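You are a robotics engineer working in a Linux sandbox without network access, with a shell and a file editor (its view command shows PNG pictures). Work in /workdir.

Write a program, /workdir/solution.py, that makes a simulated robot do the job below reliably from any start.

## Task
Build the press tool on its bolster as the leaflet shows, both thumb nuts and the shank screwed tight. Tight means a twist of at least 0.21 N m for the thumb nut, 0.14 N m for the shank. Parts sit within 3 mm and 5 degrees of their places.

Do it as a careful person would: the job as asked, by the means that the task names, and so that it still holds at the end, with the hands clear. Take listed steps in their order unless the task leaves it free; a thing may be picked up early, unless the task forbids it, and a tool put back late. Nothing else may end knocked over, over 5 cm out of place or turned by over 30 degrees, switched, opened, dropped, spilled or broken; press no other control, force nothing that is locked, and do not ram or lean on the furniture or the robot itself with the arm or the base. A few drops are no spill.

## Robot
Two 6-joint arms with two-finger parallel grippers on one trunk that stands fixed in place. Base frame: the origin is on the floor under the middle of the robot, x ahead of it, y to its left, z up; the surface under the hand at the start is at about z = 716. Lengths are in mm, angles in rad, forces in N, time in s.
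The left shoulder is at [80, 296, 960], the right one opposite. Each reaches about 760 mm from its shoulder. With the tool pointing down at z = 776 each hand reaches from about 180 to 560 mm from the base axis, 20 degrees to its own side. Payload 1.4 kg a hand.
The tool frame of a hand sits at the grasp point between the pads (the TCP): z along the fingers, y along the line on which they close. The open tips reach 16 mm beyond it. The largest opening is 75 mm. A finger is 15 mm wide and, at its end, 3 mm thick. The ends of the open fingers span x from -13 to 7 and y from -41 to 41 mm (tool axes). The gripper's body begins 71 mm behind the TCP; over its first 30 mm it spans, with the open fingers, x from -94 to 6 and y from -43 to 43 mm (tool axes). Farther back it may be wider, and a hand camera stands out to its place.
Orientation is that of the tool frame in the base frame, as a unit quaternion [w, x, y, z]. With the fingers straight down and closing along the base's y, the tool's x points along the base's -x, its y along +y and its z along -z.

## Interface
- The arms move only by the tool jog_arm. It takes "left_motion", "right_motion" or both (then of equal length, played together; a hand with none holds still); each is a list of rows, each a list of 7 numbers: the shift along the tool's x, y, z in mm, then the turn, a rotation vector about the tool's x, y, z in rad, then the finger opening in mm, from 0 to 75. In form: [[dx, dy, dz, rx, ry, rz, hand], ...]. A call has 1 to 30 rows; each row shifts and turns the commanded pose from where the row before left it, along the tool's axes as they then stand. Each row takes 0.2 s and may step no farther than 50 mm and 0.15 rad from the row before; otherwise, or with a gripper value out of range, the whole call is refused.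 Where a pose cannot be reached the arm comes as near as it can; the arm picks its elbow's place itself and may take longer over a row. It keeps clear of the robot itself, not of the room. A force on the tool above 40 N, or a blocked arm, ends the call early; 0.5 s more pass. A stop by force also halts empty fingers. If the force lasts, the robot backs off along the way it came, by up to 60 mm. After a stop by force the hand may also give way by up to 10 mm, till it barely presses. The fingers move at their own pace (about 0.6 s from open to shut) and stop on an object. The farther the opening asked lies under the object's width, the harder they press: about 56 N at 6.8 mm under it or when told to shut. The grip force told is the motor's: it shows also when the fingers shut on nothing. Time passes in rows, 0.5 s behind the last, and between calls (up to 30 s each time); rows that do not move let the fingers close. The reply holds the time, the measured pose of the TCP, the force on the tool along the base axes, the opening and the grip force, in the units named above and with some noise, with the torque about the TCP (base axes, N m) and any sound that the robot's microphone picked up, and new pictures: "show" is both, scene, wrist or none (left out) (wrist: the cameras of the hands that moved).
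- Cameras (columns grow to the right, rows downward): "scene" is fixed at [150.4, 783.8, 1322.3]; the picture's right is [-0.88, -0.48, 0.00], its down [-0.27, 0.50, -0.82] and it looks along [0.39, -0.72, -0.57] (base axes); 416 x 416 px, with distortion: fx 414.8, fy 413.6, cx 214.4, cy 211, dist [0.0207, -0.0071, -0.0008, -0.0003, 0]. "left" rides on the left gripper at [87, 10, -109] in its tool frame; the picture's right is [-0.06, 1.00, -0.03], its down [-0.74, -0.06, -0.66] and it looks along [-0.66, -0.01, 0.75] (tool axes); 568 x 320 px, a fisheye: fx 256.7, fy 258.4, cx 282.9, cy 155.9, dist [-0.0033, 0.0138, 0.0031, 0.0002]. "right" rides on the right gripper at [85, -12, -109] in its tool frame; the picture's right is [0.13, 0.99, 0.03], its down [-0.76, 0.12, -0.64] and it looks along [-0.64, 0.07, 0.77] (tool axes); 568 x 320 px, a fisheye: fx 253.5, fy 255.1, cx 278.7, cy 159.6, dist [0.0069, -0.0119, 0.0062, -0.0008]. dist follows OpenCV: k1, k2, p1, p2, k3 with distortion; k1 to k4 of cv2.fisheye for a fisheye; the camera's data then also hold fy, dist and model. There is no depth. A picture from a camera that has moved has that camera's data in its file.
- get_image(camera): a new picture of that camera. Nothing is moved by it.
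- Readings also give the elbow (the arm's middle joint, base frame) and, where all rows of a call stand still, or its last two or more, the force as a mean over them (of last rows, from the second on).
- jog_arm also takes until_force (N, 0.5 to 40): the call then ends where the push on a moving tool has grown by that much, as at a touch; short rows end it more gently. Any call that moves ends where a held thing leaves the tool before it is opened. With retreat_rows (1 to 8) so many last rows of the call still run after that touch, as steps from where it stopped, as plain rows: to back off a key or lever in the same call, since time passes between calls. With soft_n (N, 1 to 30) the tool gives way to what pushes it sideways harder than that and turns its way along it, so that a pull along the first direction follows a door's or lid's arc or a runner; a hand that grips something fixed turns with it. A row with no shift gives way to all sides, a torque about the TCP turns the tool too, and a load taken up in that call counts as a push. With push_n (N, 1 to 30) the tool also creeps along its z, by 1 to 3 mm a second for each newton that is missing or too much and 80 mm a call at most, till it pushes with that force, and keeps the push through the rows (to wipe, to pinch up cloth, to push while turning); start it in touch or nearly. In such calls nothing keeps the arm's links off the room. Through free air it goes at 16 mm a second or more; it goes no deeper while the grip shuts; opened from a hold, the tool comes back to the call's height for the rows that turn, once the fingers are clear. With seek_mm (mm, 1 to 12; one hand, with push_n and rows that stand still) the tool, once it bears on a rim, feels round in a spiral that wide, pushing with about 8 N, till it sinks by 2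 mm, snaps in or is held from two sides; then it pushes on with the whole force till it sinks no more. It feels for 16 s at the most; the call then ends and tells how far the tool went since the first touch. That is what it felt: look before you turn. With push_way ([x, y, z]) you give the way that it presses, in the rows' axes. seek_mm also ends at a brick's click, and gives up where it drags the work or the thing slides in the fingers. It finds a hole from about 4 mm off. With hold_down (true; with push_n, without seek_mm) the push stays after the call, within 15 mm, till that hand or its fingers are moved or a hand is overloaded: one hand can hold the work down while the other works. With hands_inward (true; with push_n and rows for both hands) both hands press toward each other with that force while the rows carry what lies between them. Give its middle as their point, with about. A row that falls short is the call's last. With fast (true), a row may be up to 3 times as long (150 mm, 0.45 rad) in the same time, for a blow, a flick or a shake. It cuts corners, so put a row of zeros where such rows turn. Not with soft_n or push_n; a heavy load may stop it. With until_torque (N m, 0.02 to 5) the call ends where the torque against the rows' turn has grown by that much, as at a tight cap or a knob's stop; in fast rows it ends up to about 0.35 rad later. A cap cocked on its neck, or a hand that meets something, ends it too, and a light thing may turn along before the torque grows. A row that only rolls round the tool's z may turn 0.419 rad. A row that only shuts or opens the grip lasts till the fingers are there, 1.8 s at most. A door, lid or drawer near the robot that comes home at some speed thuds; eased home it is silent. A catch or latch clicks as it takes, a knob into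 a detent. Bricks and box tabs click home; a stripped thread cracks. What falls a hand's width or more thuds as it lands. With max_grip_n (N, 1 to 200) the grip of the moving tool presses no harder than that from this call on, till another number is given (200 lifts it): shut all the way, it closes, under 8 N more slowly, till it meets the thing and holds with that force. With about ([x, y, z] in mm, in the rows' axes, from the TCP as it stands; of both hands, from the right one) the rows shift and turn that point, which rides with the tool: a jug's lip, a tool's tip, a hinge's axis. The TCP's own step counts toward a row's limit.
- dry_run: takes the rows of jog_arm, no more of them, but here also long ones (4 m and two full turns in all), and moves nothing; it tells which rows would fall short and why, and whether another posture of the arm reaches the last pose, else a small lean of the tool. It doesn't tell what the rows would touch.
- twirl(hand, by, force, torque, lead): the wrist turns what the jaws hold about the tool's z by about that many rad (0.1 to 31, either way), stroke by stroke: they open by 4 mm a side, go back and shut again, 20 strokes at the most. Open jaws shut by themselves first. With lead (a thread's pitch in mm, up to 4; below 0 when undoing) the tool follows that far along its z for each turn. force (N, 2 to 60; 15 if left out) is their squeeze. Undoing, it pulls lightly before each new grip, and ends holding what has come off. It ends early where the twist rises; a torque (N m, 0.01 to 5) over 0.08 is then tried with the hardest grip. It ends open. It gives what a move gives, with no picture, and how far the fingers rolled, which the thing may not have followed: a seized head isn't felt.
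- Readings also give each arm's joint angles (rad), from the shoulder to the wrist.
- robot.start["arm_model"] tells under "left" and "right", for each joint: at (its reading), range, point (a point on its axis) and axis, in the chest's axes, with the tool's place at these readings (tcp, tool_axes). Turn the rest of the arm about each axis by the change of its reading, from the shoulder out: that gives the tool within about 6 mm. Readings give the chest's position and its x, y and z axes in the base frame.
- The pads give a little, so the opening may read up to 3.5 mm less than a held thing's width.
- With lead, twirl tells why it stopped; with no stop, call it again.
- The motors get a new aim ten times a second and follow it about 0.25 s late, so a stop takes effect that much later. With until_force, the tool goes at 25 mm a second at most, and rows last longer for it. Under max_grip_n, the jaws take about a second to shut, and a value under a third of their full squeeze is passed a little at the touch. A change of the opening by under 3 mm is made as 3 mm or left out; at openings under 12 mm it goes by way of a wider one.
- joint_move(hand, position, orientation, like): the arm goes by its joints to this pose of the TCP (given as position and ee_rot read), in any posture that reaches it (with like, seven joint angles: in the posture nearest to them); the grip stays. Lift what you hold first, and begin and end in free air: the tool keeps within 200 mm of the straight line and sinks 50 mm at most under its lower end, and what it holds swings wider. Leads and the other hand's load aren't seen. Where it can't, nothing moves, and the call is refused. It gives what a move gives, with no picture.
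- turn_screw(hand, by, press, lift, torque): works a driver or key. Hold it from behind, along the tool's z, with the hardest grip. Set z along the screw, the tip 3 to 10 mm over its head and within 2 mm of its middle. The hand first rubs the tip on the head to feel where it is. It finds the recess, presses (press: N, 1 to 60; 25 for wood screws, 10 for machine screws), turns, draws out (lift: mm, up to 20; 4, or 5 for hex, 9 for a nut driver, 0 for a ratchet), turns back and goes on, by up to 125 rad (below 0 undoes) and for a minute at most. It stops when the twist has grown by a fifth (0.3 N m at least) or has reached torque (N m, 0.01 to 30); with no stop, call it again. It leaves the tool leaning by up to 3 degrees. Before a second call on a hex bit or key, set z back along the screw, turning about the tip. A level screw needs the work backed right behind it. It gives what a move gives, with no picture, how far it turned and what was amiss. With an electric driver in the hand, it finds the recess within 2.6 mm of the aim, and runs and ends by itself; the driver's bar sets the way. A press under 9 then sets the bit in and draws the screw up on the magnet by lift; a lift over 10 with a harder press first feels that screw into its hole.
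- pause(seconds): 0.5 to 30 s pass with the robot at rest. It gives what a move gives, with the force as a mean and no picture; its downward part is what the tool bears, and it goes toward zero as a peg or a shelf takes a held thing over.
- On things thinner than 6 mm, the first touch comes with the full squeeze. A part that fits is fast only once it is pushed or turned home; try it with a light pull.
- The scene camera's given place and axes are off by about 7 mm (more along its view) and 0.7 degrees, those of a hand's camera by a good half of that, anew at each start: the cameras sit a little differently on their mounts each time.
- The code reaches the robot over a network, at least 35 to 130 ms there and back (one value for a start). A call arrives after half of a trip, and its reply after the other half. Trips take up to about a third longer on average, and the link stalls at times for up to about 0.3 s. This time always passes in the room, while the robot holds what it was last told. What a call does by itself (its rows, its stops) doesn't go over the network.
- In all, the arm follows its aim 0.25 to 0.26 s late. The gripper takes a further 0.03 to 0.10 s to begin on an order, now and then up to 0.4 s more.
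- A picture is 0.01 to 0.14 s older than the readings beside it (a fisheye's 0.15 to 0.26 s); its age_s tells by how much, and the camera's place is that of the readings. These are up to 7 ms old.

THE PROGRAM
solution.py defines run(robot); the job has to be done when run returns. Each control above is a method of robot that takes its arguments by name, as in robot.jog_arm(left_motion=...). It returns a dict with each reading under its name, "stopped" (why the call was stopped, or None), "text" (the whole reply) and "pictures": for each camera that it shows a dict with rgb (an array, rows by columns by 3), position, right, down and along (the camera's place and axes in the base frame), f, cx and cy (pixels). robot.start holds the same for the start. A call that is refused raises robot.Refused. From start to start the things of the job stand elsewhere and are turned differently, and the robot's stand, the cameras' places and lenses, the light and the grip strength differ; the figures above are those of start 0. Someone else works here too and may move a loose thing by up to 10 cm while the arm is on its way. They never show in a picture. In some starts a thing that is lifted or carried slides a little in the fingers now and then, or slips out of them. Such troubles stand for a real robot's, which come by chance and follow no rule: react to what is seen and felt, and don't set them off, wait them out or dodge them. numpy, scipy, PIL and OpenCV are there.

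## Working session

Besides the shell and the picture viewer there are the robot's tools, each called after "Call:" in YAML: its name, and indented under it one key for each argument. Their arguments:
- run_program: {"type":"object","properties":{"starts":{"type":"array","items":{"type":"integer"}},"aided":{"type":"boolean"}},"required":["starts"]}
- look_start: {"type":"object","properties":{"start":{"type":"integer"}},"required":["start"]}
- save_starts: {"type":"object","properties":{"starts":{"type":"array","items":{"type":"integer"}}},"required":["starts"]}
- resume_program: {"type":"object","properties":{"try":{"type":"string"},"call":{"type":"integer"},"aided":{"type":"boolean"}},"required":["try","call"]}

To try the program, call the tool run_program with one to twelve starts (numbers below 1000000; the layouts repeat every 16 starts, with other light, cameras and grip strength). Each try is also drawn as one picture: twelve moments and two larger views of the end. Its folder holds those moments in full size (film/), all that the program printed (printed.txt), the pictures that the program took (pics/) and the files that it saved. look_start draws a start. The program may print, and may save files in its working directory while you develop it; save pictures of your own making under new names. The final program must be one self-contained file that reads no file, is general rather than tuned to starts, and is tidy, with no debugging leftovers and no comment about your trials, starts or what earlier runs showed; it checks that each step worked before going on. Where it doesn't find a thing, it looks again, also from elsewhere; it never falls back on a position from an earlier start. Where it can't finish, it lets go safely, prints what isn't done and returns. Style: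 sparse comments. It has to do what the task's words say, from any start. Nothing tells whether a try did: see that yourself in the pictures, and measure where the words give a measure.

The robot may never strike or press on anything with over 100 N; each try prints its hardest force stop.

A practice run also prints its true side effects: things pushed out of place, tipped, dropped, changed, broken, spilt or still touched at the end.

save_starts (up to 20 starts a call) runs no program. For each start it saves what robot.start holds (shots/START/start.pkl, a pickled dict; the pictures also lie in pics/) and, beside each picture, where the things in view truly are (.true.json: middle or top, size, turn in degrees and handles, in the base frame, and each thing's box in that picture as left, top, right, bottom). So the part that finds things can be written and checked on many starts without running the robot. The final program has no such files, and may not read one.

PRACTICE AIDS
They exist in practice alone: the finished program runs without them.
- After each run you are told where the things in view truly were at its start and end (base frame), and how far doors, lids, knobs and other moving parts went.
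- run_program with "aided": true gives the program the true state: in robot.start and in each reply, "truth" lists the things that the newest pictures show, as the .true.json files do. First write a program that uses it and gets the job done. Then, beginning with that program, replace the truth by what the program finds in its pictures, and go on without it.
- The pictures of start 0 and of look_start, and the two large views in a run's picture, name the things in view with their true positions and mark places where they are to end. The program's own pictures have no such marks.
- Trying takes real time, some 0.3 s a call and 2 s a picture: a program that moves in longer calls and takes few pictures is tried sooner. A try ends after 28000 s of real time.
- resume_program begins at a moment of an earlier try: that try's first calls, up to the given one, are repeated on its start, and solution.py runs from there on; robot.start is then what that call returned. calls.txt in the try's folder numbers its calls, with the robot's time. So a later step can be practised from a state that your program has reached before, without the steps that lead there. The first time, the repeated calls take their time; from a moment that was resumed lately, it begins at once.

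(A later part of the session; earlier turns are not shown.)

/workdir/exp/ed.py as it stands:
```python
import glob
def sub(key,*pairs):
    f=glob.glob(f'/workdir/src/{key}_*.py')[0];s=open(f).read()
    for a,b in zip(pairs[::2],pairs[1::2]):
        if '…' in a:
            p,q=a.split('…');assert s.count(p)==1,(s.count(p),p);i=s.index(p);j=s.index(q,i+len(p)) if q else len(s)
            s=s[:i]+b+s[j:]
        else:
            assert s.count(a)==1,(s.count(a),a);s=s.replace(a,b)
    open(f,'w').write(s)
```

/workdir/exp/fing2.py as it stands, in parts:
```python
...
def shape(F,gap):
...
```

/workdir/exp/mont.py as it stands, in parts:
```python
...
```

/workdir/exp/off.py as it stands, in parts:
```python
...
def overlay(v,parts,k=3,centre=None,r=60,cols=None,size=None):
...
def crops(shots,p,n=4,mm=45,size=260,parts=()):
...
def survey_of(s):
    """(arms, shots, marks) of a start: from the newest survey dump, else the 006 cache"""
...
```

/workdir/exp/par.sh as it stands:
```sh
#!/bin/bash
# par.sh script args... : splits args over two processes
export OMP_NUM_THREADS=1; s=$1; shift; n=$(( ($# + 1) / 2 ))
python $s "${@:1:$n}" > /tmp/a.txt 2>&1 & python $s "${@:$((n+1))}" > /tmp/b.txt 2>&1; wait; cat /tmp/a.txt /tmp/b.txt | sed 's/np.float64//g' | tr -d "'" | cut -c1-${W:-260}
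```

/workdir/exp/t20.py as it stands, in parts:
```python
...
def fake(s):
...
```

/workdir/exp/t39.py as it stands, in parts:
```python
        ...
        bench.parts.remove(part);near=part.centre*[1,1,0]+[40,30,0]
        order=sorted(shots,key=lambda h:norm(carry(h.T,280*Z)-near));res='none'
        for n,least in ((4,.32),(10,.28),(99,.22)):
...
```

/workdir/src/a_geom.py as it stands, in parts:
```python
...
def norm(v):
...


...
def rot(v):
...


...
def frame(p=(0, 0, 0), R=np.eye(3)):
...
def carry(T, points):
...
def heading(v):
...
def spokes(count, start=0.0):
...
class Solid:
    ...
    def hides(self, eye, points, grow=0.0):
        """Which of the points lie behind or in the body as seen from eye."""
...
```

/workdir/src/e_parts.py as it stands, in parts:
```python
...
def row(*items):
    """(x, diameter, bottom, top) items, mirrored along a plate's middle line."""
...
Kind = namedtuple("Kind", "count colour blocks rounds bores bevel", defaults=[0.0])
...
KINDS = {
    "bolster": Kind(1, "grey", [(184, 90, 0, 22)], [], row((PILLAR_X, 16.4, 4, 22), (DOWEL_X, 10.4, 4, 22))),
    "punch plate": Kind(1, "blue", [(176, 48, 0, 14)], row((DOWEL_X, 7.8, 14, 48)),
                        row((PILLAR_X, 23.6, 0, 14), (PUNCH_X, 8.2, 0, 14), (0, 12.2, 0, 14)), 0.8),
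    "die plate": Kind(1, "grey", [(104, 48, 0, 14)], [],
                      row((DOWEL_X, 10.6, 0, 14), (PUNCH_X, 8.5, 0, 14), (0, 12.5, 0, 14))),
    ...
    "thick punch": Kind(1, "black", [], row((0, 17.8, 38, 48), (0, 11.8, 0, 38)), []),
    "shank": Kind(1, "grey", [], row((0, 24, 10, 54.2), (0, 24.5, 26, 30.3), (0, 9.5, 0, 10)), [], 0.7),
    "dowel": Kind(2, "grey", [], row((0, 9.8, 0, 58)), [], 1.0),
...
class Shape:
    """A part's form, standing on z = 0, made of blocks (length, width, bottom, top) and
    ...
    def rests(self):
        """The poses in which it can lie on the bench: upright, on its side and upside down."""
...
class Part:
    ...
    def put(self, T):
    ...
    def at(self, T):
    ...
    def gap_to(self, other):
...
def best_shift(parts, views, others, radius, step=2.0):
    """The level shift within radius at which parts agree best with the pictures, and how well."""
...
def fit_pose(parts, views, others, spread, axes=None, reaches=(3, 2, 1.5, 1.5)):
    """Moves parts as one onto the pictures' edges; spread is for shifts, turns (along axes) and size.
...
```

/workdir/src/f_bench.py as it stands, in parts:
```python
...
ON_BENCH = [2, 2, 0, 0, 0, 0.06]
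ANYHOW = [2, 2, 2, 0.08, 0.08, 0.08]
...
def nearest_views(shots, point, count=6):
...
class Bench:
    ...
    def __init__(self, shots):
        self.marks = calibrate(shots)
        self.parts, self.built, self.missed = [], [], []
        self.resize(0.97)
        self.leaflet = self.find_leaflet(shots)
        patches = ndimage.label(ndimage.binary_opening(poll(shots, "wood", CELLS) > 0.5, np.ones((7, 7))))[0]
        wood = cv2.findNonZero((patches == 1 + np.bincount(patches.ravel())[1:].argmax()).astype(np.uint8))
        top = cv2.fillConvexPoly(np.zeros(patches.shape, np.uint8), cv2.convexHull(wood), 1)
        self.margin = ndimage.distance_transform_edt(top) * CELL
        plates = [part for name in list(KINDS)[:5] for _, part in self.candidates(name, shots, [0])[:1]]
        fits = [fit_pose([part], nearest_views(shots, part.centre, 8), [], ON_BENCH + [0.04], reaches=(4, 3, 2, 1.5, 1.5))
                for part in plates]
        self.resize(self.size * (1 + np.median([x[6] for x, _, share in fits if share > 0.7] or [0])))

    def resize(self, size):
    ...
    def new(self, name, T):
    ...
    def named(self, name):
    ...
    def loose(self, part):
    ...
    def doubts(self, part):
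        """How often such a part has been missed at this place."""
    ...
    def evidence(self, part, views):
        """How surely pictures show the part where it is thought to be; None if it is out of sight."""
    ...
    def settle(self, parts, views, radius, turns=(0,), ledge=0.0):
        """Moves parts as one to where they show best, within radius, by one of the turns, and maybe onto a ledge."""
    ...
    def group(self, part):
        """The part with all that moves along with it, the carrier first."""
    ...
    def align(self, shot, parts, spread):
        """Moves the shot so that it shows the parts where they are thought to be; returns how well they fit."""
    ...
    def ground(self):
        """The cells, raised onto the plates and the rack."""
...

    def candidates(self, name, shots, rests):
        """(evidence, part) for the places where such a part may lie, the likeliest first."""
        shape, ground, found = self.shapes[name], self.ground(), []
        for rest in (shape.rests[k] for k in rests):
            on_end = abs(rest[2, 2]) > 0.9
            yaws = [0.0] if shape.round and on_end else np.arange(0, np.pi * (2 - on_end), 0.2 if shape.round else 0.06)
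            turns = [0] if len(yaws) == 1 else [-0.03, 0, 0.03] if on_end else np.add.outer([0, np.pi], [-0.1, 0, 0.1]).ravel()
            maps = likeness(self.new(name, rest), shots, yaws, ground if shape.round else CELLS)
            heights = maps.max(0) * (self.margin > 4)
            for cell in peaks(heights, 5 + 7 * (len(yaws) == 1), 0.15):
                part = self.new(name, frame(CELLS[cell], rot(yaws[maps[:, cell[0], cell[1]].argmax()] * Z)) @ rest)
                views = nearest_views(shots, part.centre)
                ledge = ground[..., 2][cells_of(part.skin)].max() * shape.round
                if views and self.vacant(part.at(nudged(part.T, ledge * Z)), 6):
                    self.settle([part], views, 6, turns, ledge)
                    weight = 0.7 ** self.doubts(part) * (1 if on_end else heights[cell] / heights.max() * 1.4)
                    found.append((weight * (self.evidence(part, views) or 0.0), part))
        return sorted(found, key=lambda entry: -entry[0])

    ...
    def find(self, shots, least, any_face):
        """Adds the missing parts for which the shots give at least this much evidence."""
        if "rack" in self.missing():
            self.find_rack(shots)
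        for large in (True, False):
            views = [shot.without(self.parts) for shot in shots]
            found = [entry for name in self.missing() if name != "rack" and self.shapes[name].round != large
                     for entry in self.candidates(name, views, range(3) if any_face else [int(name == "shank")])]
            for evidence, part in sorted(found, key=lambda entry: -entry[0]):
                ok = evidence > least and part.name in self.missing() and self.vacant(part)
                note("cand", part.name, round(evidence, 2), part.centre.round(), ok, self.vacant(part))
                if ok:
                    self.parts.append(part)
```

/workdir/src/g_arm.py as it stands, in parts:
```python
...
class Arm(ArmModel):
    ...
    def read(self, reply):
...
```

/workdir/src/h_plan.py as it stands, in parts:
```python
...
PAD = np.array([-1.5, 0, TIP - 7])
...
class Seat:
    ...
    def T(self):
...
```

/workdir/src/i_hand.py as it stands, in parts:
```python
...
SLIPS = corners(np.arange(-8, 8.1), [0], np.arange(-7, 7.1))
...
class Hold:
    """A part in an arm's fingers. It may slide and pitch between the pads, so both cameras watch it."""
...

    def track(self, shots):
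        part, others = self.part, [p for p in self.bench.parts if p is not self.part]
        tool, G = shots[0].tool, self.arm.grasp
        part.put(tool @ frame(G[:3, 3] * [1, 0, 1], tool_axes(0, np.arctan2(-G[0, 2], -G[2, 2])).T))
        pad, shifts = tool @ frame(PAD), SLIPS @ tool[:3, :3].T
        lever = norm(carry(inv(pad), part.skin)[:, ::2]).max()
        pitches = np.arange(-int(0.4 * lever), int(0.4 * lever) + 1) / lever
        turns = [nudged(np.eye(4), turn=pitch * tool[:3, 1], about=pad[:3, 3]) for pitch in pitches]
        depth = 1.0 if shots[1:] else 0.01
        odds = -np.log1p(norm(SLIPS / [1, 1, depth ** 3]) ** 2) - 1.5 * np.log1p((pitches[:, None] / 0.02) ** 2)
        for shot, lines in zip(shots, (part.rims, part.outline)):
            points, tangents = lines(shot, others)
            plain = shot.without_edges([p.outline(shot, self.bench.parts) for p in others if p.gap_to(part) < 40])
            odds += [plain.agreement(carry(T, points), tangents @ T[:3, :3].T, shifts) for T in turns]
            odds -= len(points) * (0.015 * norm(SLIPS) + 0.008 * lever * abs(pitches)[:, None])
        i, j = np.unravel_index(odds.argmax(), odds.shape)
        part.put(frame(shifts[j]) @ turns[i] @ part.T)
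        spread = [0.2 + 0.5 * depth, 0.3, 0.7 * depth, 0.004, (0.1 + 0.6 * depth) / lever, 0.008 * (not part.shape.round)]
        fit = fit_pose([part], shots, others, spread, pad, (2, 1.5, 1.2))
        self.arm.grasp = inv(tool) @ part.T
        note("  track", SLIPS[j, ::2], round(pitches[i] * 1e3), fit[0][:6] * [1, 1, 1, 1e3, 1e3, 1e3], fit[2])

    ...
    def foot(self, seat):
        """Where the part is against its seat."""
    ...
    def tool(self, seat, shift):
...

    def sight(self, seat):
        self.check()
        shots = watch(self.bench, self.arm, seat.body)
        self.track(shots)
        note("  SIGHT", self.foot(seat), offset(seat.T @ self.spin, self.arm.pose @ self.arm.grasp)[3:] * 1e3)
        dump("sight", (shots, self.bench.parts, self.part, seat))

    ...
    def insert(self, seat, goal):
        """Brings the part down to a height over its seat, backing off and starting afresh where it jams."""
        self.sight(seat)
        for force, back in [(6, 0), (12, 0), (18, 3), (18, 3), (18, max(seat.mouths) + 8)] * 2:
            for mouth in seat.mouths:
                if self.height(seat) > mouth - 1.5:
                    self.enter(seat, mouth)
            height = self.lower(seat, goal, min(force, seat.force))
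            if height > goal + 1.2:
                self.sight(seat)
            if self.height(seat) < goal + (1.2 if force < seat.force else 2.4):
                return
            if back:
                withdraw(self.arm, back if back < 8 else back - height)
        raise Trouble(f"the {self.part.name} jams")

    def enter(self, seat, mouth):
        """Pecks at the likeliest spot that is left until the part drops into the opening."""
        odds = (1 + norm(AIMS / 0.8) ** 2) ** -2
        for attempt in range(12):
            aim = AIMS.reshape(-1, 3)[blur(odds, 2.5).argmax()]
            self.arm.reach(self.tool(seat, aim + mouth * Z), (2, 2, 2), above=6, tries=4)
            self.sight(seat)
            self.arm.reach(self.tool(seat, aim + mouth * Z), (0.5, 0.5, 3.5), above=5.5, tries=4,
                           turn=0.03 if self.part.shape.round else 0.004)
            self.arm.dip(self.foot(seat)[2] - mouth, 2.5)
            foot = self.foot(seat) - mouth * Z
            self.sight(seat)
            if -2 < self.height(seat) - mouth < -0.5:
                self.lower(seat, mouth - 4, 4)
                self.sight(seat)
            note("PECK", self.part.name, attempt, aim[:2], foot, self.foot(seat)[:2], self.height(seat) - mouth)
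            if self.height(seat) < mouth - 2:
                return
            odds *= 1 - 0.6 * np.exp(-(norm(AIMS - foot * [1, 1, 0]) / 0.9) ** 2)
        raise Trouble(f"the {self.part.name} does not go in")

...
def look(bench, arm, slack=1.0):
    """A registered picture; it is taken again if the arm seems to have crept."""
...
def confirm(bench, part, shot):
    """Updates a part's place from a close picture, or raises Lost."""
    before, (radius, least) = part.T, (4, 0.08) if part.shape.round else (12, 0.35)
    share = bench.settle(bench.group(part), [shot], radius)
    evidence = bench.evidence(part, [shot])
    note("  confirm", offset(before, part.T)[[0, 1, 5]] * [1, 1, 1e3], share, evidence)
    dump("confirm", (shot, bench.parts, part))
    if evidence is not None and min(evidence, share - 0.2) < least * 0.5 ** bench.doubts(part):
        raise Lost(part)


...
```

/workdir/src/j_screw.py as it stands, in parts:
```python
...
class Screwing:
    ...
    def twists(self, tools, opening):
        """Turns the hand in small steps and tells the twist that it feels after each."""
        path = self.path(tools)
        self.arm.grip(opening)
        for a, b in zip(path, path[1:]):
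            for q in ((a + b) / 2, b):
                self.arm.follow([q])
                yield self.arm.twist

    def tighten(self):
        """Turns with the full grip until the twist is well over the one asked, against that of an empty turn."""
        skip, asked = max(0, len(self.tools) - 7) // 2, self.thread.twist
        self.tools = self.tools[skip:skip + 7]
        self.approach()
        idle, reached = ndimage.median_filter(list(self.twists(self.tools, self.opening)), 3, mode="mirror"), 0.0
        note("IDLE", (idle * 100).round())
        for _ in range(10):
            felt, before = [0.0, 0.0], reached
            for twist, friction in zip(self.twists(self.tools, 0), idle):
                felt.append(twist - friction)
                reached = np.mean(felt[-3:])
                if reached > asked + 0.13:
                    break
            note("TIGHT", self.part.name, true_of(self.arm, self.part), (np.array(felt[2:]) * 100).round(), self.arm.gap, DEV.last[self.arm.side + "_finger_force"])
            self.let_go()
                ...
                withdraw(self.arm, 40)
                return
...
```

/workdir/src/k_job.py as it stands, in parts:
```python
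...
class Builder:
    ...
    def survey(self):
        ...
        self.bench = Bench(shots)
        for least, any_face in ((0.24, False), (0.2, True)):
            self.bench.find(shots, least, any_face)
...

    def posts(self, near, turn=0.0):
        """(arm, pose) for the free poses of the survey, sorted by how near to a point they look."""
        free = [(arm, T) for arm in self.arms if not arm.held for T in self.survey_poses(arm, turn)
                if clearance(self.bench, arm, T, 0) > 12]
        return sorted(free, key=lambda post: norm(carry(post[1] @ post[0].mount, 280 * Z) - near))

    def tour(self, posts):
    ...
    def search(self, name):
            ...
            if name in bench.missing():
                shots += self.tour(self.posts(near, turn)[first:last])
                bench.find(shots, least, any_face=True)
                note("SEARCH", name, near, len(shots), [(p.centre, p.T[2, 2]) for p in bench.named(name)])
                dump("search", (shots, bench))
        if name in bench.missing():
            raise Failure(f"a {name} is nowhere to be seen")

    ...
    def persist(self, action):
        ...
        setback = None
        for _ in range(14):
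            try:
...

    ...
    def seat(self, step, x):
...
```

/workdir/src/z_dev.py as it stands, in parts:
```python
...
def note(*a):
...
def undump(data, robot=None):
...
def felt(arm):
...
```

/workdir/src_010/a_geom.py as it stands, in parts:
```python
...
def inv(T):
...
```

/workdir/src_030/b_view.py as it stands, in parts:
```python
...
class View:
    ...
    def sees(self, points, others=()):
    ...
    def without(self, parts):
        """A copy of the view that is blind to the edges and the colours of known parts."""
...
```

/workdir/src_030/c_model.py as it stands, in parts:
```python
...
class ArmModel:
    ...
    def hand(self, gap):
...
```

```bash
cd /workdir/exp && cat > _e.py <<'E'
from ed import sub
sub('e','row((0, 24, 10, 54.2), (0, 24.5, 26, 30.3), (0, 9.5, 0, 10)), [], 0.7)','row((0, 25, 10, 54.2), (0, 25, 26, 32), (0, 9.4, 0, 10)), [], (1.5, 0, 0.7))')
sub('f','''                    weight = 0.7 ** self.doubts(part) * (1 if on_end else heights[cell] / heights.max() * 1.4)
''','''                    weight = (1 if on_end else heights[cell] / heights.max()) * odds * 0.7 ** self.doubts(part)
''','for rest in (shape.rests[k] for k in rests):','for face, odds in faces[:3 if any_face else 1]:\n            rest = shape.rests[face]',
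'def candidates(self, name, shots, rests):','def candidates(self, name, shots, any_face=False):',
'''self.shapes[name], self.ground(), []
''','''self.shapes[name], self.ground(), []
        faces = [(1, 1.4), (0, 0.9), (2, 0.9)] if name == "shank" else [(0, 1.0), (1, 0.9), (2, 0.8)]
''','self.candidates(name, shots, [0])[:1]','self.candidates(name, shots)[:1]',
'range(3) if any_face else [int(name == "shank")]','any_face')
sub('i','''    def track(self, shots):
''','''    def track(self, shots, hint=0.0):
        """Finds the part between the pads; hint is how much lower than thought a touch suggests it to be."""
''','''        pad, shifts = tool @ frame(PAD), SLIPS @ tool[:3, :3].T
''','''        down = -tool[2, :3] * [1, 0, 1]
        slips = SLIPS + (hint / 2 * down).round()
        surprises = slips - 0.75 * np.outer((slips @ down).clip(*sorted((0, hint))), down)
        pad, shifts = tool @ frame(PAD), slips @ tool[:3, :3].T
''','norm(SLIPS / [1, 1, depth ** 3])','norm(surprises / [1, 1, depth ** 3])','0.015 * norm(SLIPS)','0.015 * norm(surprises)','note("  track", SLIPS[j, ::2]','note("  track", slips[j, ::2]',
'def sight(self, seat):','def sight(self, seat, hint=0.0):','        self.track(shots)\n','        self.track(shots, hint)\n',
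'''            foot = self.foot(seat) - mouth * Z
            self.sight(seat)
''','''            foot = self.foot(seat) - mouth * Z
            self.sight(seat, max(foot[2], 0))
''','''            if height > goal + 1.2:
                self.sight(seat)
''','''            if height > goal + 1.2:
                self.sight(seat, min((height - level for level in (0, *seat.mouths)), key=abs).clip(-7, 7))
''','''    share = bench.settle(bench.group(part), [shot], radius)
''','''    if len(shot.knots) < 5:
        bench.align(shot, bench.group(part), [2, 2, 1.5, 0, 0, 0])
    share = bench.settle(bench.group(part), [shot], radius)
''')
sub('j','for q in ((a + b) / 2, b):','for q in np.linspace(a, b, 4)[1:]:','len(self.tools) - 7) // 2','len(self.tools) - 5) // 2','skip + 7]','skip + 5]',
'for _ in range(10):','for _ in range(14):','reached = np.mean(felt[-3:])','reached = max(np.mean(felt[-3:]), np.mean(felt[-2:]) - 0.04, felt[-1] - 0.15)')
sub('k','''        """(arm, pose) for the free poses of the survey, sorted by how near to a point they look."""
''','''        """(arm, pose) for the free poses of the survey, those with the best view of a place first."""
        def cost(post):
            arm, spots = post[0], carry(inv(post[1]), near + 50 * spokes(6))
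            rays = carry(inv(arm.mount), spots)
            hidden = np.any([solid.hides(arm.mount[:3, 3], spots) for solid in arm.hand(0)], 0)
            return np.mean(norm(rays) + 400 * (hidden | (abs(rays[:, :2]) > rays[:, 2:] * [1.4, 0.6]).any(1)))

''','return sorted(free, key=lambda post: norm(carry(post[1] @ post[0].mount, 280 * Z) - near))','return sorted(free, key=cost)',
'''                shots += self.tour(self.posts(near, turn)[first:last])
                bench.find(shots, least, any_face=True)
''','''                shots += self.tour(self.posts(near, turn)[first:last])
                for _, part in bench.candidates(name, [shot.without(bench.parts) for shot in shots], any_face=True)[:1]:
                    shots += self.tour(self.posts(part.centre, -0.5)[:3])
                bench.find(shots, least, any_face=True)
''')
E
python _e.py; python - <<'E'
s=open('t39.py').read()
s=s.replace("order=sorted(shots,key=lambda h:norm(carry(h.T,280*Z)-near))","order=sorted(shots,key=lambda h:norm(h.eye-near)+400*(1-h.sees(near+50*spokes(6)).mean()))").replace("(4,.32)","(6,.32)").replace("n==4","n==6")
open('t39.py','w').write(s)
E
cat t33.py
```

```text
from off import *
import off
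L=[]
off.note=lambda *a:L.append(a)
for s in map(int,sys.argv[1:]):
    arms,shots,marks,_=survey_of(s);off.calibrate=lambda shots:marks;L.clear()
    t=time.time();b=Bench(shots);b.find(shots)
    pickle.dump(b,open(f'cache/b{s}.pkl','wb'))
    f=lambda a:f"{a[1]} {a[2]} {a[3][0]:.0f},{a[3][1]:.0f}"+(f",{a[3][2]:.0f}" if a[1]=='shank' else '')
    C=[a for a in L if a[0]=='cand']
    print(s,round(time.time()-t),round(b.size,3),b.missing() or '','; '.join(f(a) for a in C if a[4] and a[2]<0.4),'|','; '.join(f(a)+'*'*bool(a[5]) for a in C if not a[4] and (a[2]>0.4 or a[5] and a[2]>0.15)))
```

```bash
cd /workdir/exp && sed -i 's/b.find(shots)/b.find(shots,.24,False);b.find(shots,.2,True)/' t33.py && cat > t41.py <<'E'
from off import *
import off
off.note=print
for n in (1355,1363,1372):
  for hint in (0,5.9):
    shots,parts,part,seat=undump(open(f'../runs/031_start9/{n}_sight.pkl','rb').read())
    part.shape=Shape(KINDS['shank'],0.9698);part.put(part.T)
    Hold(types.SimpleNamespace(parts=parts),shots[0].arm).track(shots,hint)
E
export OMP_NUM_THREADS=1; python t41.py; A="96 97 98 3 100 5 102 7 104 9 10 11 108 109 110 111"; ./par.sh t33.py $A; ./par.sh t39.py $A
```

```text
  track [0. 0.] 0 [ 0.05 -0.08  0.56 -0.52 27.9  -0.  ] 0.6104599
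  track [-4.  5.] 0 [ 0.16 -0.03 -0.12 -0.29 23.08 -0.  ] 0.6782851
  track [0. 0.] 0 [ 0.29 -0.07  0.19 -0.11 21.73 -0.  ] 0.6205658
  track [-4.  5.] 0 [ 0.07  0.01 -0.05 -0.12 19.94 -0.  ] 0.7452646
  track [0. 0.] 0 [ 0.26 -0.    0.08 -0.7  14.39 -0.  ] 0.59023124
  track [-4.  5.] 0 [-0.16  0.06 -0.06 -0.36 22.39 -0.  ] 0.7705659
96 17 0.933  shank 0.29 421,262,12 | head plate 0.24 326,-246*
97 17 0.971  shank 0.34 308,20,12 | thin punch 0.41 494,213; bush 0.34 249,39*; spacer 0.25 171,533*; spacer 0.24 257,266*; thumb nut 0.16 878,611*
98 16 0.971   | 
3 15 0.967  shank 0.32 612,321,12 | thin punch 0.43 330,407
100 16 0.955   | thin punch 0.43 600,24; thumb nut 0.18 686,271*; shank 0.16 810,640,12*
5 16 0.967  shank 0.32 549,-5,12 | head plate 0.28 338,-190*; thin punch 0.44 601,164; spacer 0.31 283,150*; shank 0.28 528,-696,12*; shank 0.26 481,-698,12*; shank 0.25 564,-697,12*; shank 0.24 434,-697,12*; thumb nut 0.2 519,-694*
102 18 0.997  shank 0.32 595,179,12 | 
7 16 0.985  shank 0.35 402,99,12 | shank 0.22 522,-695,12*; shank 0.17 415,-703,12*
104 20 0.974 [shank] bush 0.38 476,586; bush 0.37 631,268 | head plate 0.34 409,-25*; thin punch 0.47 369,466; thumb nut 0.3 569,-76*
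9 16 0.971  shank 0.3 355,28,18 | head plate 0.16 687,-640*
10 15 0.966  shank 0.26 313,-39,12 | thin punch 0.45 536,111; bush 0.23 358,-114*; thumb nut 0.2 654,-205*; thumb nut 0.16 691,61*
11 14 0.992  shank 0.3 372,109,12 | spacer 0.3 312,117*; shank 0.17 660,-679,12*
108 16 0.97  shank 0.37 425,424,12 | 
109 18 0.982  shank 0.35 585,116,12 | bush 0.31 432,55*
110 18 0.975  shank 0.38 377,330,12 | 
111 18 0.952  thin punch 0.39 247,199; thick punch 0.38 183,283; shank 0.36 472,318,12; thin punch 0.31 467,576 | head plate 0.48 258,76*; bush 0.29 270,-20*; spacer 0.28 204,584*
0 26 shan:10
1 24
2 23
3 26 shan:10
4 23 shan:10
5 24
6 24 shan:6BAD0.34/0.31,d491,z0
7 28 thin:10 shan:10BAD0.41/0.22,d10,z-0
8 50 stri:6BAD0.79/0.63,d664,z0 thin:99
9 26 shan:10
10 25 shan:10BAD0.3/0.11,d3,z0
11 25 shan:10
12 23
13 27 shan:10
14 24 shan:6BAD0.36/0.14,d265,z1
15 29 shan:99 thin:10
```

```bash
cd /workdir/exp && cat > t42.py <<'E'
from t20 import *
np.set_printoptions(precision=2)
D=[]
for s in (96,97,98,3,100,5,102,7,10,11,108,109,110,111):
    arms,b=fake(s);p=b.named('shank')[0];D.append((nearest_views(survey_of(s)[1],p.centre),b,p))
def merit(v,full=False):
    d,bv,top,g0,g1,ring,stub=v;m=[]
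    for shots,b,q in D:
        sh=Shape(Kind(1,'grey',[],row((0,d,10,top),(0,d+ring,g0,g1),(0,stub,0,10)),[],(bv,0,0.7)),b.size)
        others=[p for p in b.parts if p is not q];T=q.T.copy();T[2,3]+=d/2*b.size-q.centre[2]
        p=Part('shank',sh,T);s=fit_pose([p],shots,others,ON_BENCH,frame(p.centre))[2]
        m.append((s,best_shift([p],shots,others,0)[0])+((b.evidence(q,shots),q.centre[2],q.T[2,2]) if full else ()))
    return np.array(m)
print(merit([24,.7,54.2,26.3,30.3,0,9.5]).T)
v=np.array([25,1.5,54.2,26,32,0,9.4]);best=merit(v).mean();print(merit(v,1).T)
for step in (0.6,):
  for k in range(7):
    for sg in (-1,1):
        while True:
            w=v.copy();w[k]+=sg*step*(0.5 if k in(0,1,5) else 1);m=merit(w).mean()
            if m>best+0.001: v,best=w,m
            else: break
print(v,merit(v).T)
E
OMP_NUM_THREADS=1 python t42.py
```

```text
[[0.72 0.58 0.66 0.65 0.69 0.74 0.67 0.52 0.48 0.68 0.76 0.74 0.78 0.62]
 [0.21 0.28 0.32 0.25 0.33 0.25 0.26 0.25 0.21 0.2  0.28 0.26 0.28 0.3 ]]
[[ 0.72  0.58  0.66  0.65  0.76  0.74  0.69  0.6   0.48  0.65  0.74  0.74  0.79  0.59]
 [ 0.21  0.24  0.31  0.22  0.3   0.23  0.23  0.26  0.19  0.21  0.27  0.25  0.27  0.27]
 [ 0.21  0.25  0.3   0.23  0.3   0.23  0.23  0.26  0.19  0.21  0.27  0.25  0.27  0.27]
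 [11.67 12.14 12.14 12.08 11.94 12.09 12.46 12.31 12.08 12.4  12.13 12.28 12.18 11.87]
 [-0.    0.   -0.   -0.    0.    0.   -0.   -0.   -0.   -0.   -0.   -0.    0.    0.02]]
[24.7  1.2 54.2 26.  32.6 -0.3  8.8] [[0.77 0.62 0.71 0.66 0.78 0.76 0.72 0.64 0.46 0.69 0.75 0.75 0.8  0.64]
 [0.22 0.26 0.32 0.24 0.32 0.25 0.24 0.26 0.19 0.21 0.27 0.26 0.28 0.27]]
```

```bash
cd /workdir/exp && sed -n 41,70p off.py | grep -A12 "def crops"; cat > t43.py <<'E'
from t20 import *
rows=[]
for s,c in ((104,None),(10,None),(9,None),(96,None),(100,None)):
    arms,b=fake(s);p=(b.named('shank') or b.named('head plate'))[0];ims=[]
    for shot in nearest_views(survey_of(s)[1],p.centre):
        r=(45 if p.name=='shank' else 70)*256/norm(shot.eye-p.centre)
        ims.append(cv2.resize(overlay(shot,[p] if len(ims)%2 else [],130/r,p.centre,r),(260,260))[::-1,::-1])
    rows.append(np.hstack(ims+[0*ims[0]]*(6-len(ims))))
cv2.imwrite('../pics/v1.png',np.vstack(rows))
E
OMP_NUM_THREADS=1 python t43.py
```

```text
def crops(shots,p,n=4,mm=45,size=260,parts=()):
    p=np.array(p,float);out=[]
    for v in nearest_views(shots,p,n):
        r=mm*256/norm(v.eye-p);out.append(cv2.resize(overlay(v,list(parts),size/2/r,p,r),(size,size)))
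    return out
def renew(parts,size):
    shapes={n:Shape(k,size) for n,k in KINDS.items()}
    for p in parts:
        p.shape=shapes[p.name];p.put(p.T)
def fit_dims(name,size,cases,reaches=(3,2,1.5,1.5,1.5),pose_sd=(2,2,1,.006,.006,.03),fixed=()):
    """cases: list of (views, part, others): each has its own 6-dof pose; dims shared; + edge bias px"""
    kind=KINDS[name];slots=[]
    for fi,field in enumerate(('blocks','rounds','bores')):
```

View /workdir/pics/v1.png

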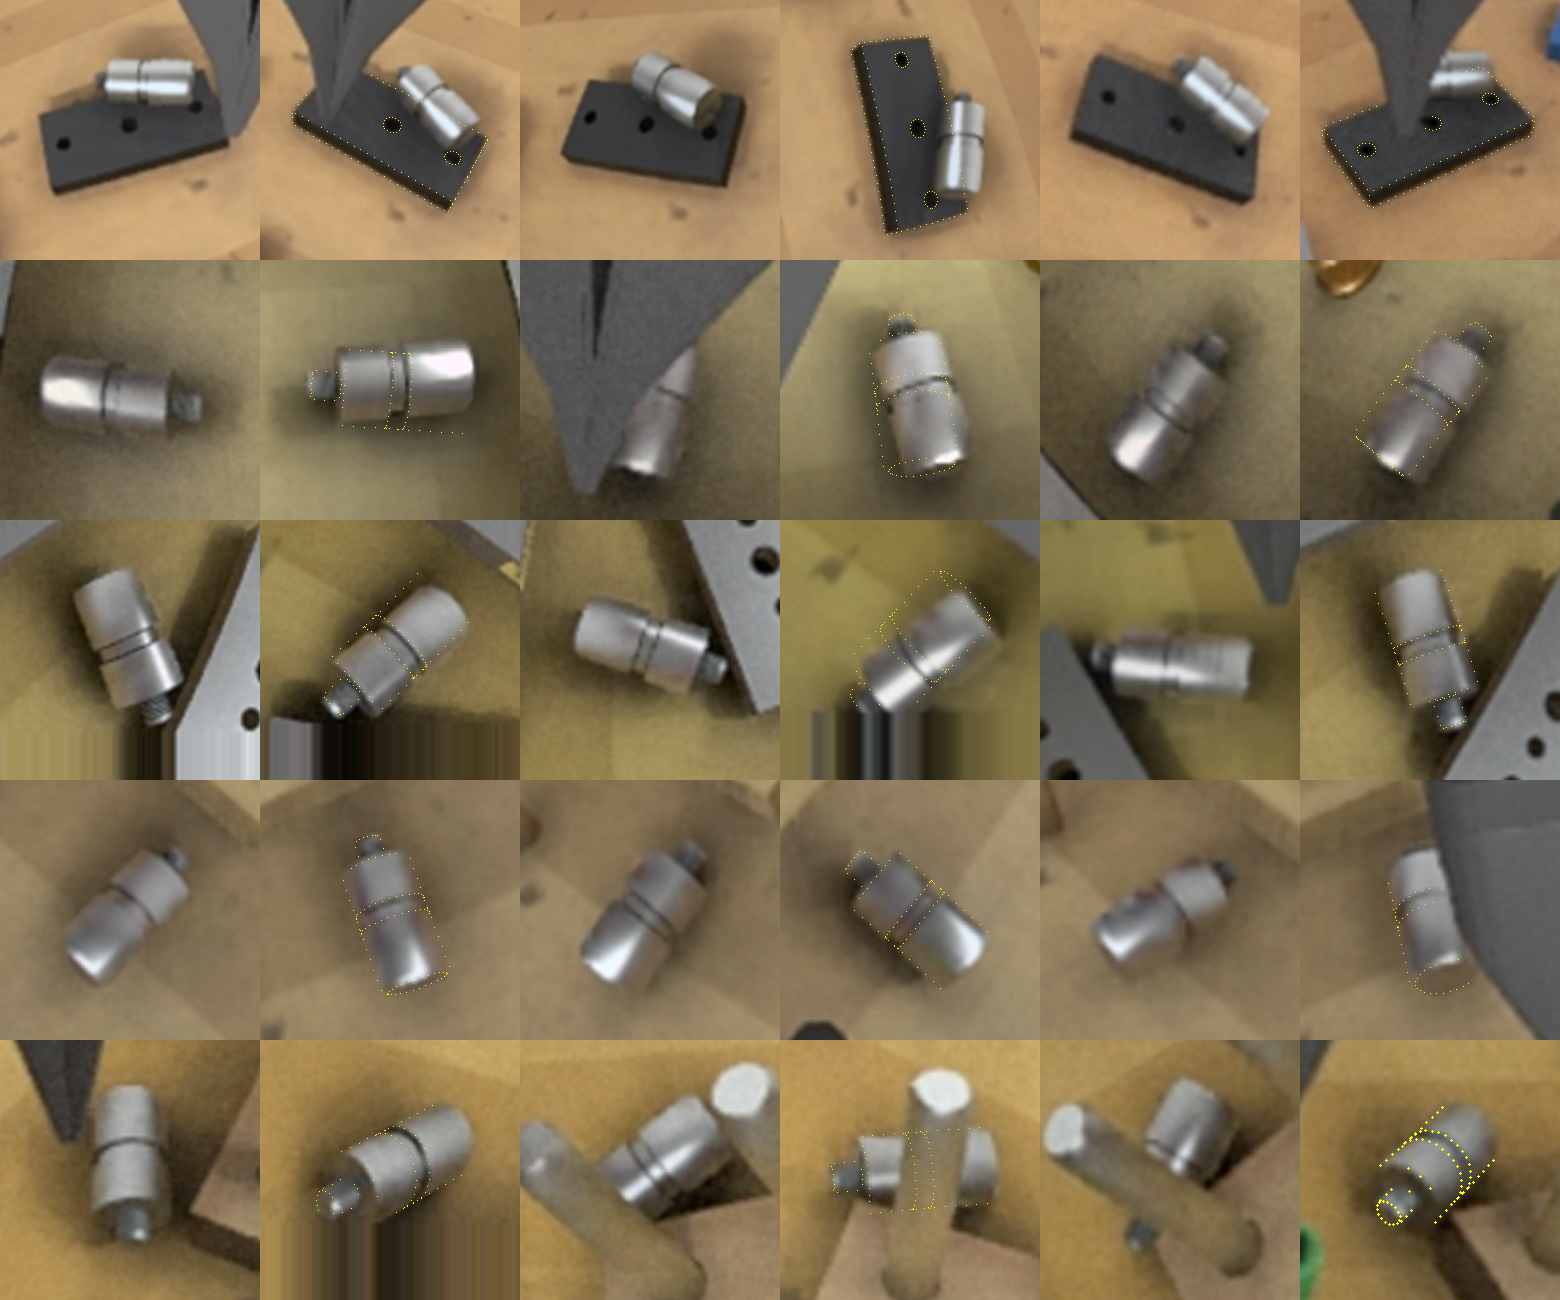

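```bash
cd /workdir/exp && cat > _e.py <<'E'
from ed import sub
sub('f','np.add.outer([0, np.pi], [-0.1, 0, 0.1]).ravel()','LYING_TURNS','LEAFLET_LEAN = 0.44','LYING_TURNS = np.add.outer([0, np.pi], np.linspace(-0.36, 0.36, 9)).ravel()\nLEAFLET_LEAN = 0.44')
sub('e','row((0, 25, 10, 54.2), (0, 25, 26, 32), (0, 9.4, 0, 10)), [], (1.5, 0, 0.7))','row((0, 24.8, 10, 54.2), (0, 24.7, 26, 32), (0, 9.3, 0, 10)), [], (1.4, 0, 0.7))')
E
python _e.py; export OMP_NUM_THREADS=1; A="96 97 98 3 100 5 102 7 104 9 10 11 108 109 110 111"; ./par.sh t33.py $A | sed 's/|.*//'; python t42.py | sed -n 3,7p
```

```text
96 20 0.933  shank 0.3 421,262,12 
97 20 0.971  shank 0.36 308,20,12 
98 19 0.971   
3 18 0.967  shank 0.33 613,321,12 
100 20 0.955   
5 18 0.967  shank 0.33 549,-5,12 
102 19 0.997  shank 0.32 595,179,12 
7 17 0.985  shank 0.35 402,99,12 
104 25 0.974 [shank] bush 0.38 476,586; bush 0.37 631,268 
9 19 0.971  shank 0.39 354,26,12 
10 18 0.966  shank 0.27 313,-39,12 
11 18 0.992  shank 0.3 372,109,12 
108 20 0.97  shank 0.38 425,424,12 
109 20 0.982  shank 0.35 585,116,12 
110 19 0.975  shank 0.38 377,330,12 
111 19 0.952  thin punch 0.39 247,199; thick punch 0.38 183,283; shank 0.37 472,318,12; thin punch 0.31 467,576 
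[[ 0.72  0.58  0.66  0.64  0.75  0.74  0.68  0.6   0.47  0.65  0.74  0.74  0.79  0.59]
 [ 0.21  0.24  0.3   0.22  0.3   0.23  0.23  0.26  0.19  0.21  0.27  0.25  0.27  0.27]
 [ 0.22  0.25  0.31  0.23  0.31  0.24  0.23  0.26  0.2   0.21  0.28  0.25  0.27  0.27]
 [11.57 12.04 12.04 11.99 11.85 12.   12.36 12.21 11.98 12.3  12.03 12.18 12.09 12.14]
 [-0.    0.   -0.    0.    0.    0.   -0.   -0.   -0.   -0.   -0.   -0.    0.    0.02]]
```

```bash
cd /workdir/exp && cat > t44.py <<'E'
from t20 import *
np.set_printoptions(precision=2)
for s in map(int,sys.argv[1:]):
    arms,b=fake(s);b.parts=[p for p in b.parts if not p.shape.round or not b.loose(p)]
    shots=[h.without(b.parts) for h in survey_of(s)[1]]
    old=b.settle
    def settle(parts,views,r,turns,ledge):
        p=parts[0];y0=heading(p.T[:3,2]);c=p.centre;sh=old(parts,views,r,turns,ledge)
        print('  ',c,round(y0,2),round(ledge),'->',p.centre,round(heading(p.T[:3,2]),2),round(p.T[2,2],2),round(sh,2),b.evidence(p,views),min(p.gap_to(o) for o in b.parts))
    b.settle=settle
    print(s,[round(e,2) for e,p in b.candidates('shank',shots)])
E
OMP_NUM_THREADS=1 python t44.py 104 10
```

```text
   [570.   -69.    12.07] 0.8 12 -> [571.74 -74.14  24.74] 0.96 -0.35 0.42 0.23300801806313357 -5.104917068945639
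   [693.    39.    12.07] 0.0 0 -> [702.57  38.17  12.07] -0.4 -0.0 0.28 0.12607055464957292 72.9712961133207
   [699.   414.    12.07] 0.0 0 -> [709.44 421.03  12.07] 0.41 -0.0 0.23 0.0910227073037099 106.38004659070975
   [408.   204.    12.07] 1.4 0 -> [414.91 213.66  12.07] -1.97 0.0 0.33 0.1465120702730054 42.50171589728777
   [684.   300.    12.07] -1.68 0 -> [688.06 299.75  12.07] 1.1 -0.0 0.23 0.009994680635993972 61.16695070904797
104 [np.float64(0.33), np.float64(0.11), np.float64(0.11), np.float64(0.08), np.float64(0.01)]
   [303.   -42.    11.98] 0.0 0 -> [312.96 -38.73  11.98] 2.98 -0.0 0.48 0.19488726183139118 56.01641755069954
   [ 654.   -204.     11.98] -0.48 0 -> [ 661.37 -208.63   11.98] -0.42 0.0 0.3 0.11437892382670298 79.0500651499915
   [705.   165.    11.98] 0.0 0 -> [712.42 171.82  11.98] -3.04 -0.0 0.28 0.08869311610715719 186.25725481289112
   [363.    99.    11.98] 1.4 0 -> [365.27 103.77  11.98] 1.02 -0.0 0.34 0.11743014479541425 6.319420872907983
   [324.   375.    11.98] 1.8 0 -> [322.59 387.83  11.98] -1.18 0.0 0.3 0.12116390462859138 82.57846605983929
10 [np.float64(0.27), np.float64(0.1), np.float64(0.09), np.float64(0.09), np.float64(0.07)]
```

```bash
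cd /workdir/exp && cat > t45.py <<'E'
from t20 import *
np.set_printoptions(precision=2)
arms,b=fake(104);b.parts=[p for p in b.parts if not p.shape.round or not b.loose(p)]
shots=[h.without(b.parts) for h in survey_of(104)[1]];c=np.array([572,-70,20.]);views=nearest_views(shots,c);R=[]
for yaw in np.add.outer([0,np.pi],[.6,.8,1.,1.2]).ravel():
  for sl in np.arange(-.6,.61,.2):
    for z in (16,20,24,28):
        p=b.new('shank',frame(c*[1,1,0]+z*Z,rot(yaw*Z)@rot((np.pi/2-sl)*Y))@frame(-31*Z))
        m,sh=best_shift([p],views,b.parts,10);R.append((m,yaw,sl,z,p.at(frame(sh)@p.T)))
R.sort(key=lambda r:-r[0]);rows=[]
for m,yaw,sl,z,p in R[:8]:
    s=fit_pose([p],views,b.parts,ANYHOW,frame(p.centre))[2]
    print(round(m,2),round(yaw,1),round(sl,1),z,'->',p.centre,round(heading(p.T[:3,2]),2),round(p.T[2,2],2),round(s,2),round(b.evidence(p,views),2),round(min(p.gap_to(o) for o in b.parts),1),round(p.skin[:,2].min(),1))
p=max(R[:8],key=lambda r:b.evidence(r[4],views))[4]
cv2.imwrite('../pics/v1.png',np.hstack(crops(survey_of(104)[1],p.centre,6,45,300,[p])))
E
OMP_NUM_THREADS=1 python t45.py
```

```text
0.35 3.7 0.6 24 -> [578.01 -68.19  19.16] -2.48 0.57 0.49 0.33 -7.9 -0.2
0.34 3.7 0.6 20 -> [578.74 -67.92  18.29] -2.46 0.57 0.51 0.33 -8.2 -1.1
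0.33 0.6 -0.6 20 -> [574.57 -70.52  22.46] 0.63 -0.58 0.47 0.29 -9.6 -2.7
0.32 0.6 -0.6 24 -> [572.53 -72.8   24.08] 0.68 -0.54 0.47 0.3 -8.2 -0.2
0.31 3.7 0.6 28 -> [574.56 -71.21  22.54] -2.51 0.57 0.43 0.26 -5.7 3.1
0.31 3.9 0.6 20 -> [578.05 -67.27  18.42] -2.37 0.57 0.51 0.32 -8.1 -1.0
0.3 0.6 -0.6 16 -> [576.51 -69.74  20.34] 0.61 -0.6 0.46 0.31 -10.1 -5.1
0.3 3.9 0.6 24 -> [577.77 -67.32  18.97] -2.36 0.55 0.5 0.32 -7.7 -0.3
```

View /workdir/pics/v1.png

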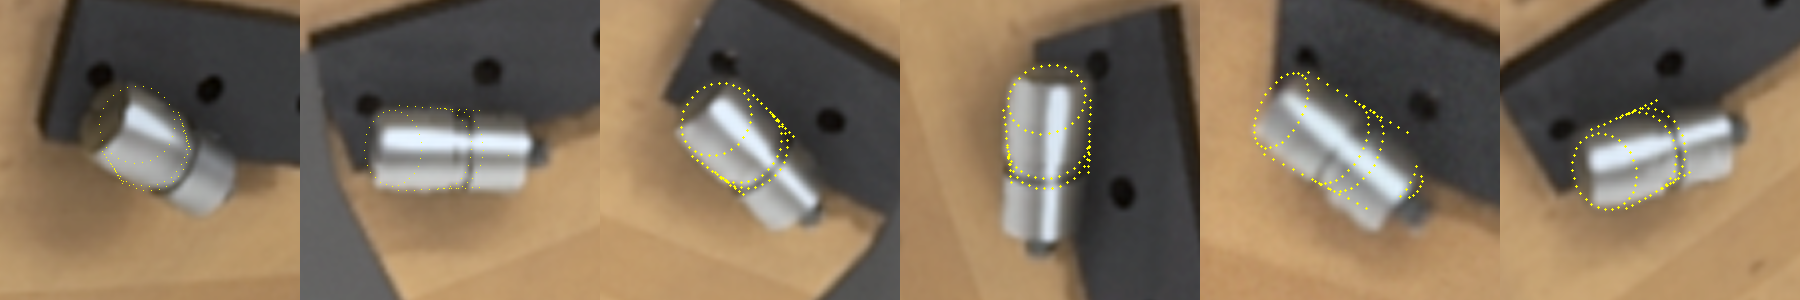

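```bash
cd /workdir/exp && sed -i 's/m,sh=best_shift(\[p\],views,b.parts,10)/m,sh=best_shift([p],views,[],14)/; s/s=fit_pose(\[p\],views,b.parts,/s=fit_pose([p],views,[],/; s/key=lambda r:b.evidence(r\[4\],views))/key=lambda r:best_shift([r[4]],views,[],0)[0])/' t45.py && OMP_NUM_THREADS=1 python t45.py
```

```text
0.36 3.7 0.6 20 -> [579.13 -67.9   17.98] -2.47 0.56 0.48 0.33 -8.6 -1.4
0.35 3.7 0.6 24 -> [577.88 -68.24  19.3 ] -2.48 0.57 0.48 0.33 -7.8 -0.1
0.35 3.7 0.6 16 -> [582.89 -68.97  13.79] -2.57 0.6 0.42 0.32 -10.5 -5.8
0.33 0.6 -0.6 20 -> [574.59 -70.56  22.42] 0.62 -0.57 0.44 0.29 -9.5 -2.6
0.32 0.6 -0.6 24 -> [572.51 -72.79  24.1 ] 0.68 -0.54 0.47 0.3 -8.1 -0.2
0.31 3.7 0.6 28 -> [574.47 -71.32  22.62] -2.52 0.58 0.42 0.26 -5.8 3.2
0.31 0.6 -0.6 16 -> [577.14 -69.73  19.77] 0.59 -0.6 0.43 0.31 -10.2 -5.7
0.3 3.9 0.6 20 -> [578.15 -67.33  18.73] -2.38 0.55 0.48 0.32 -8.0 -0.5
```

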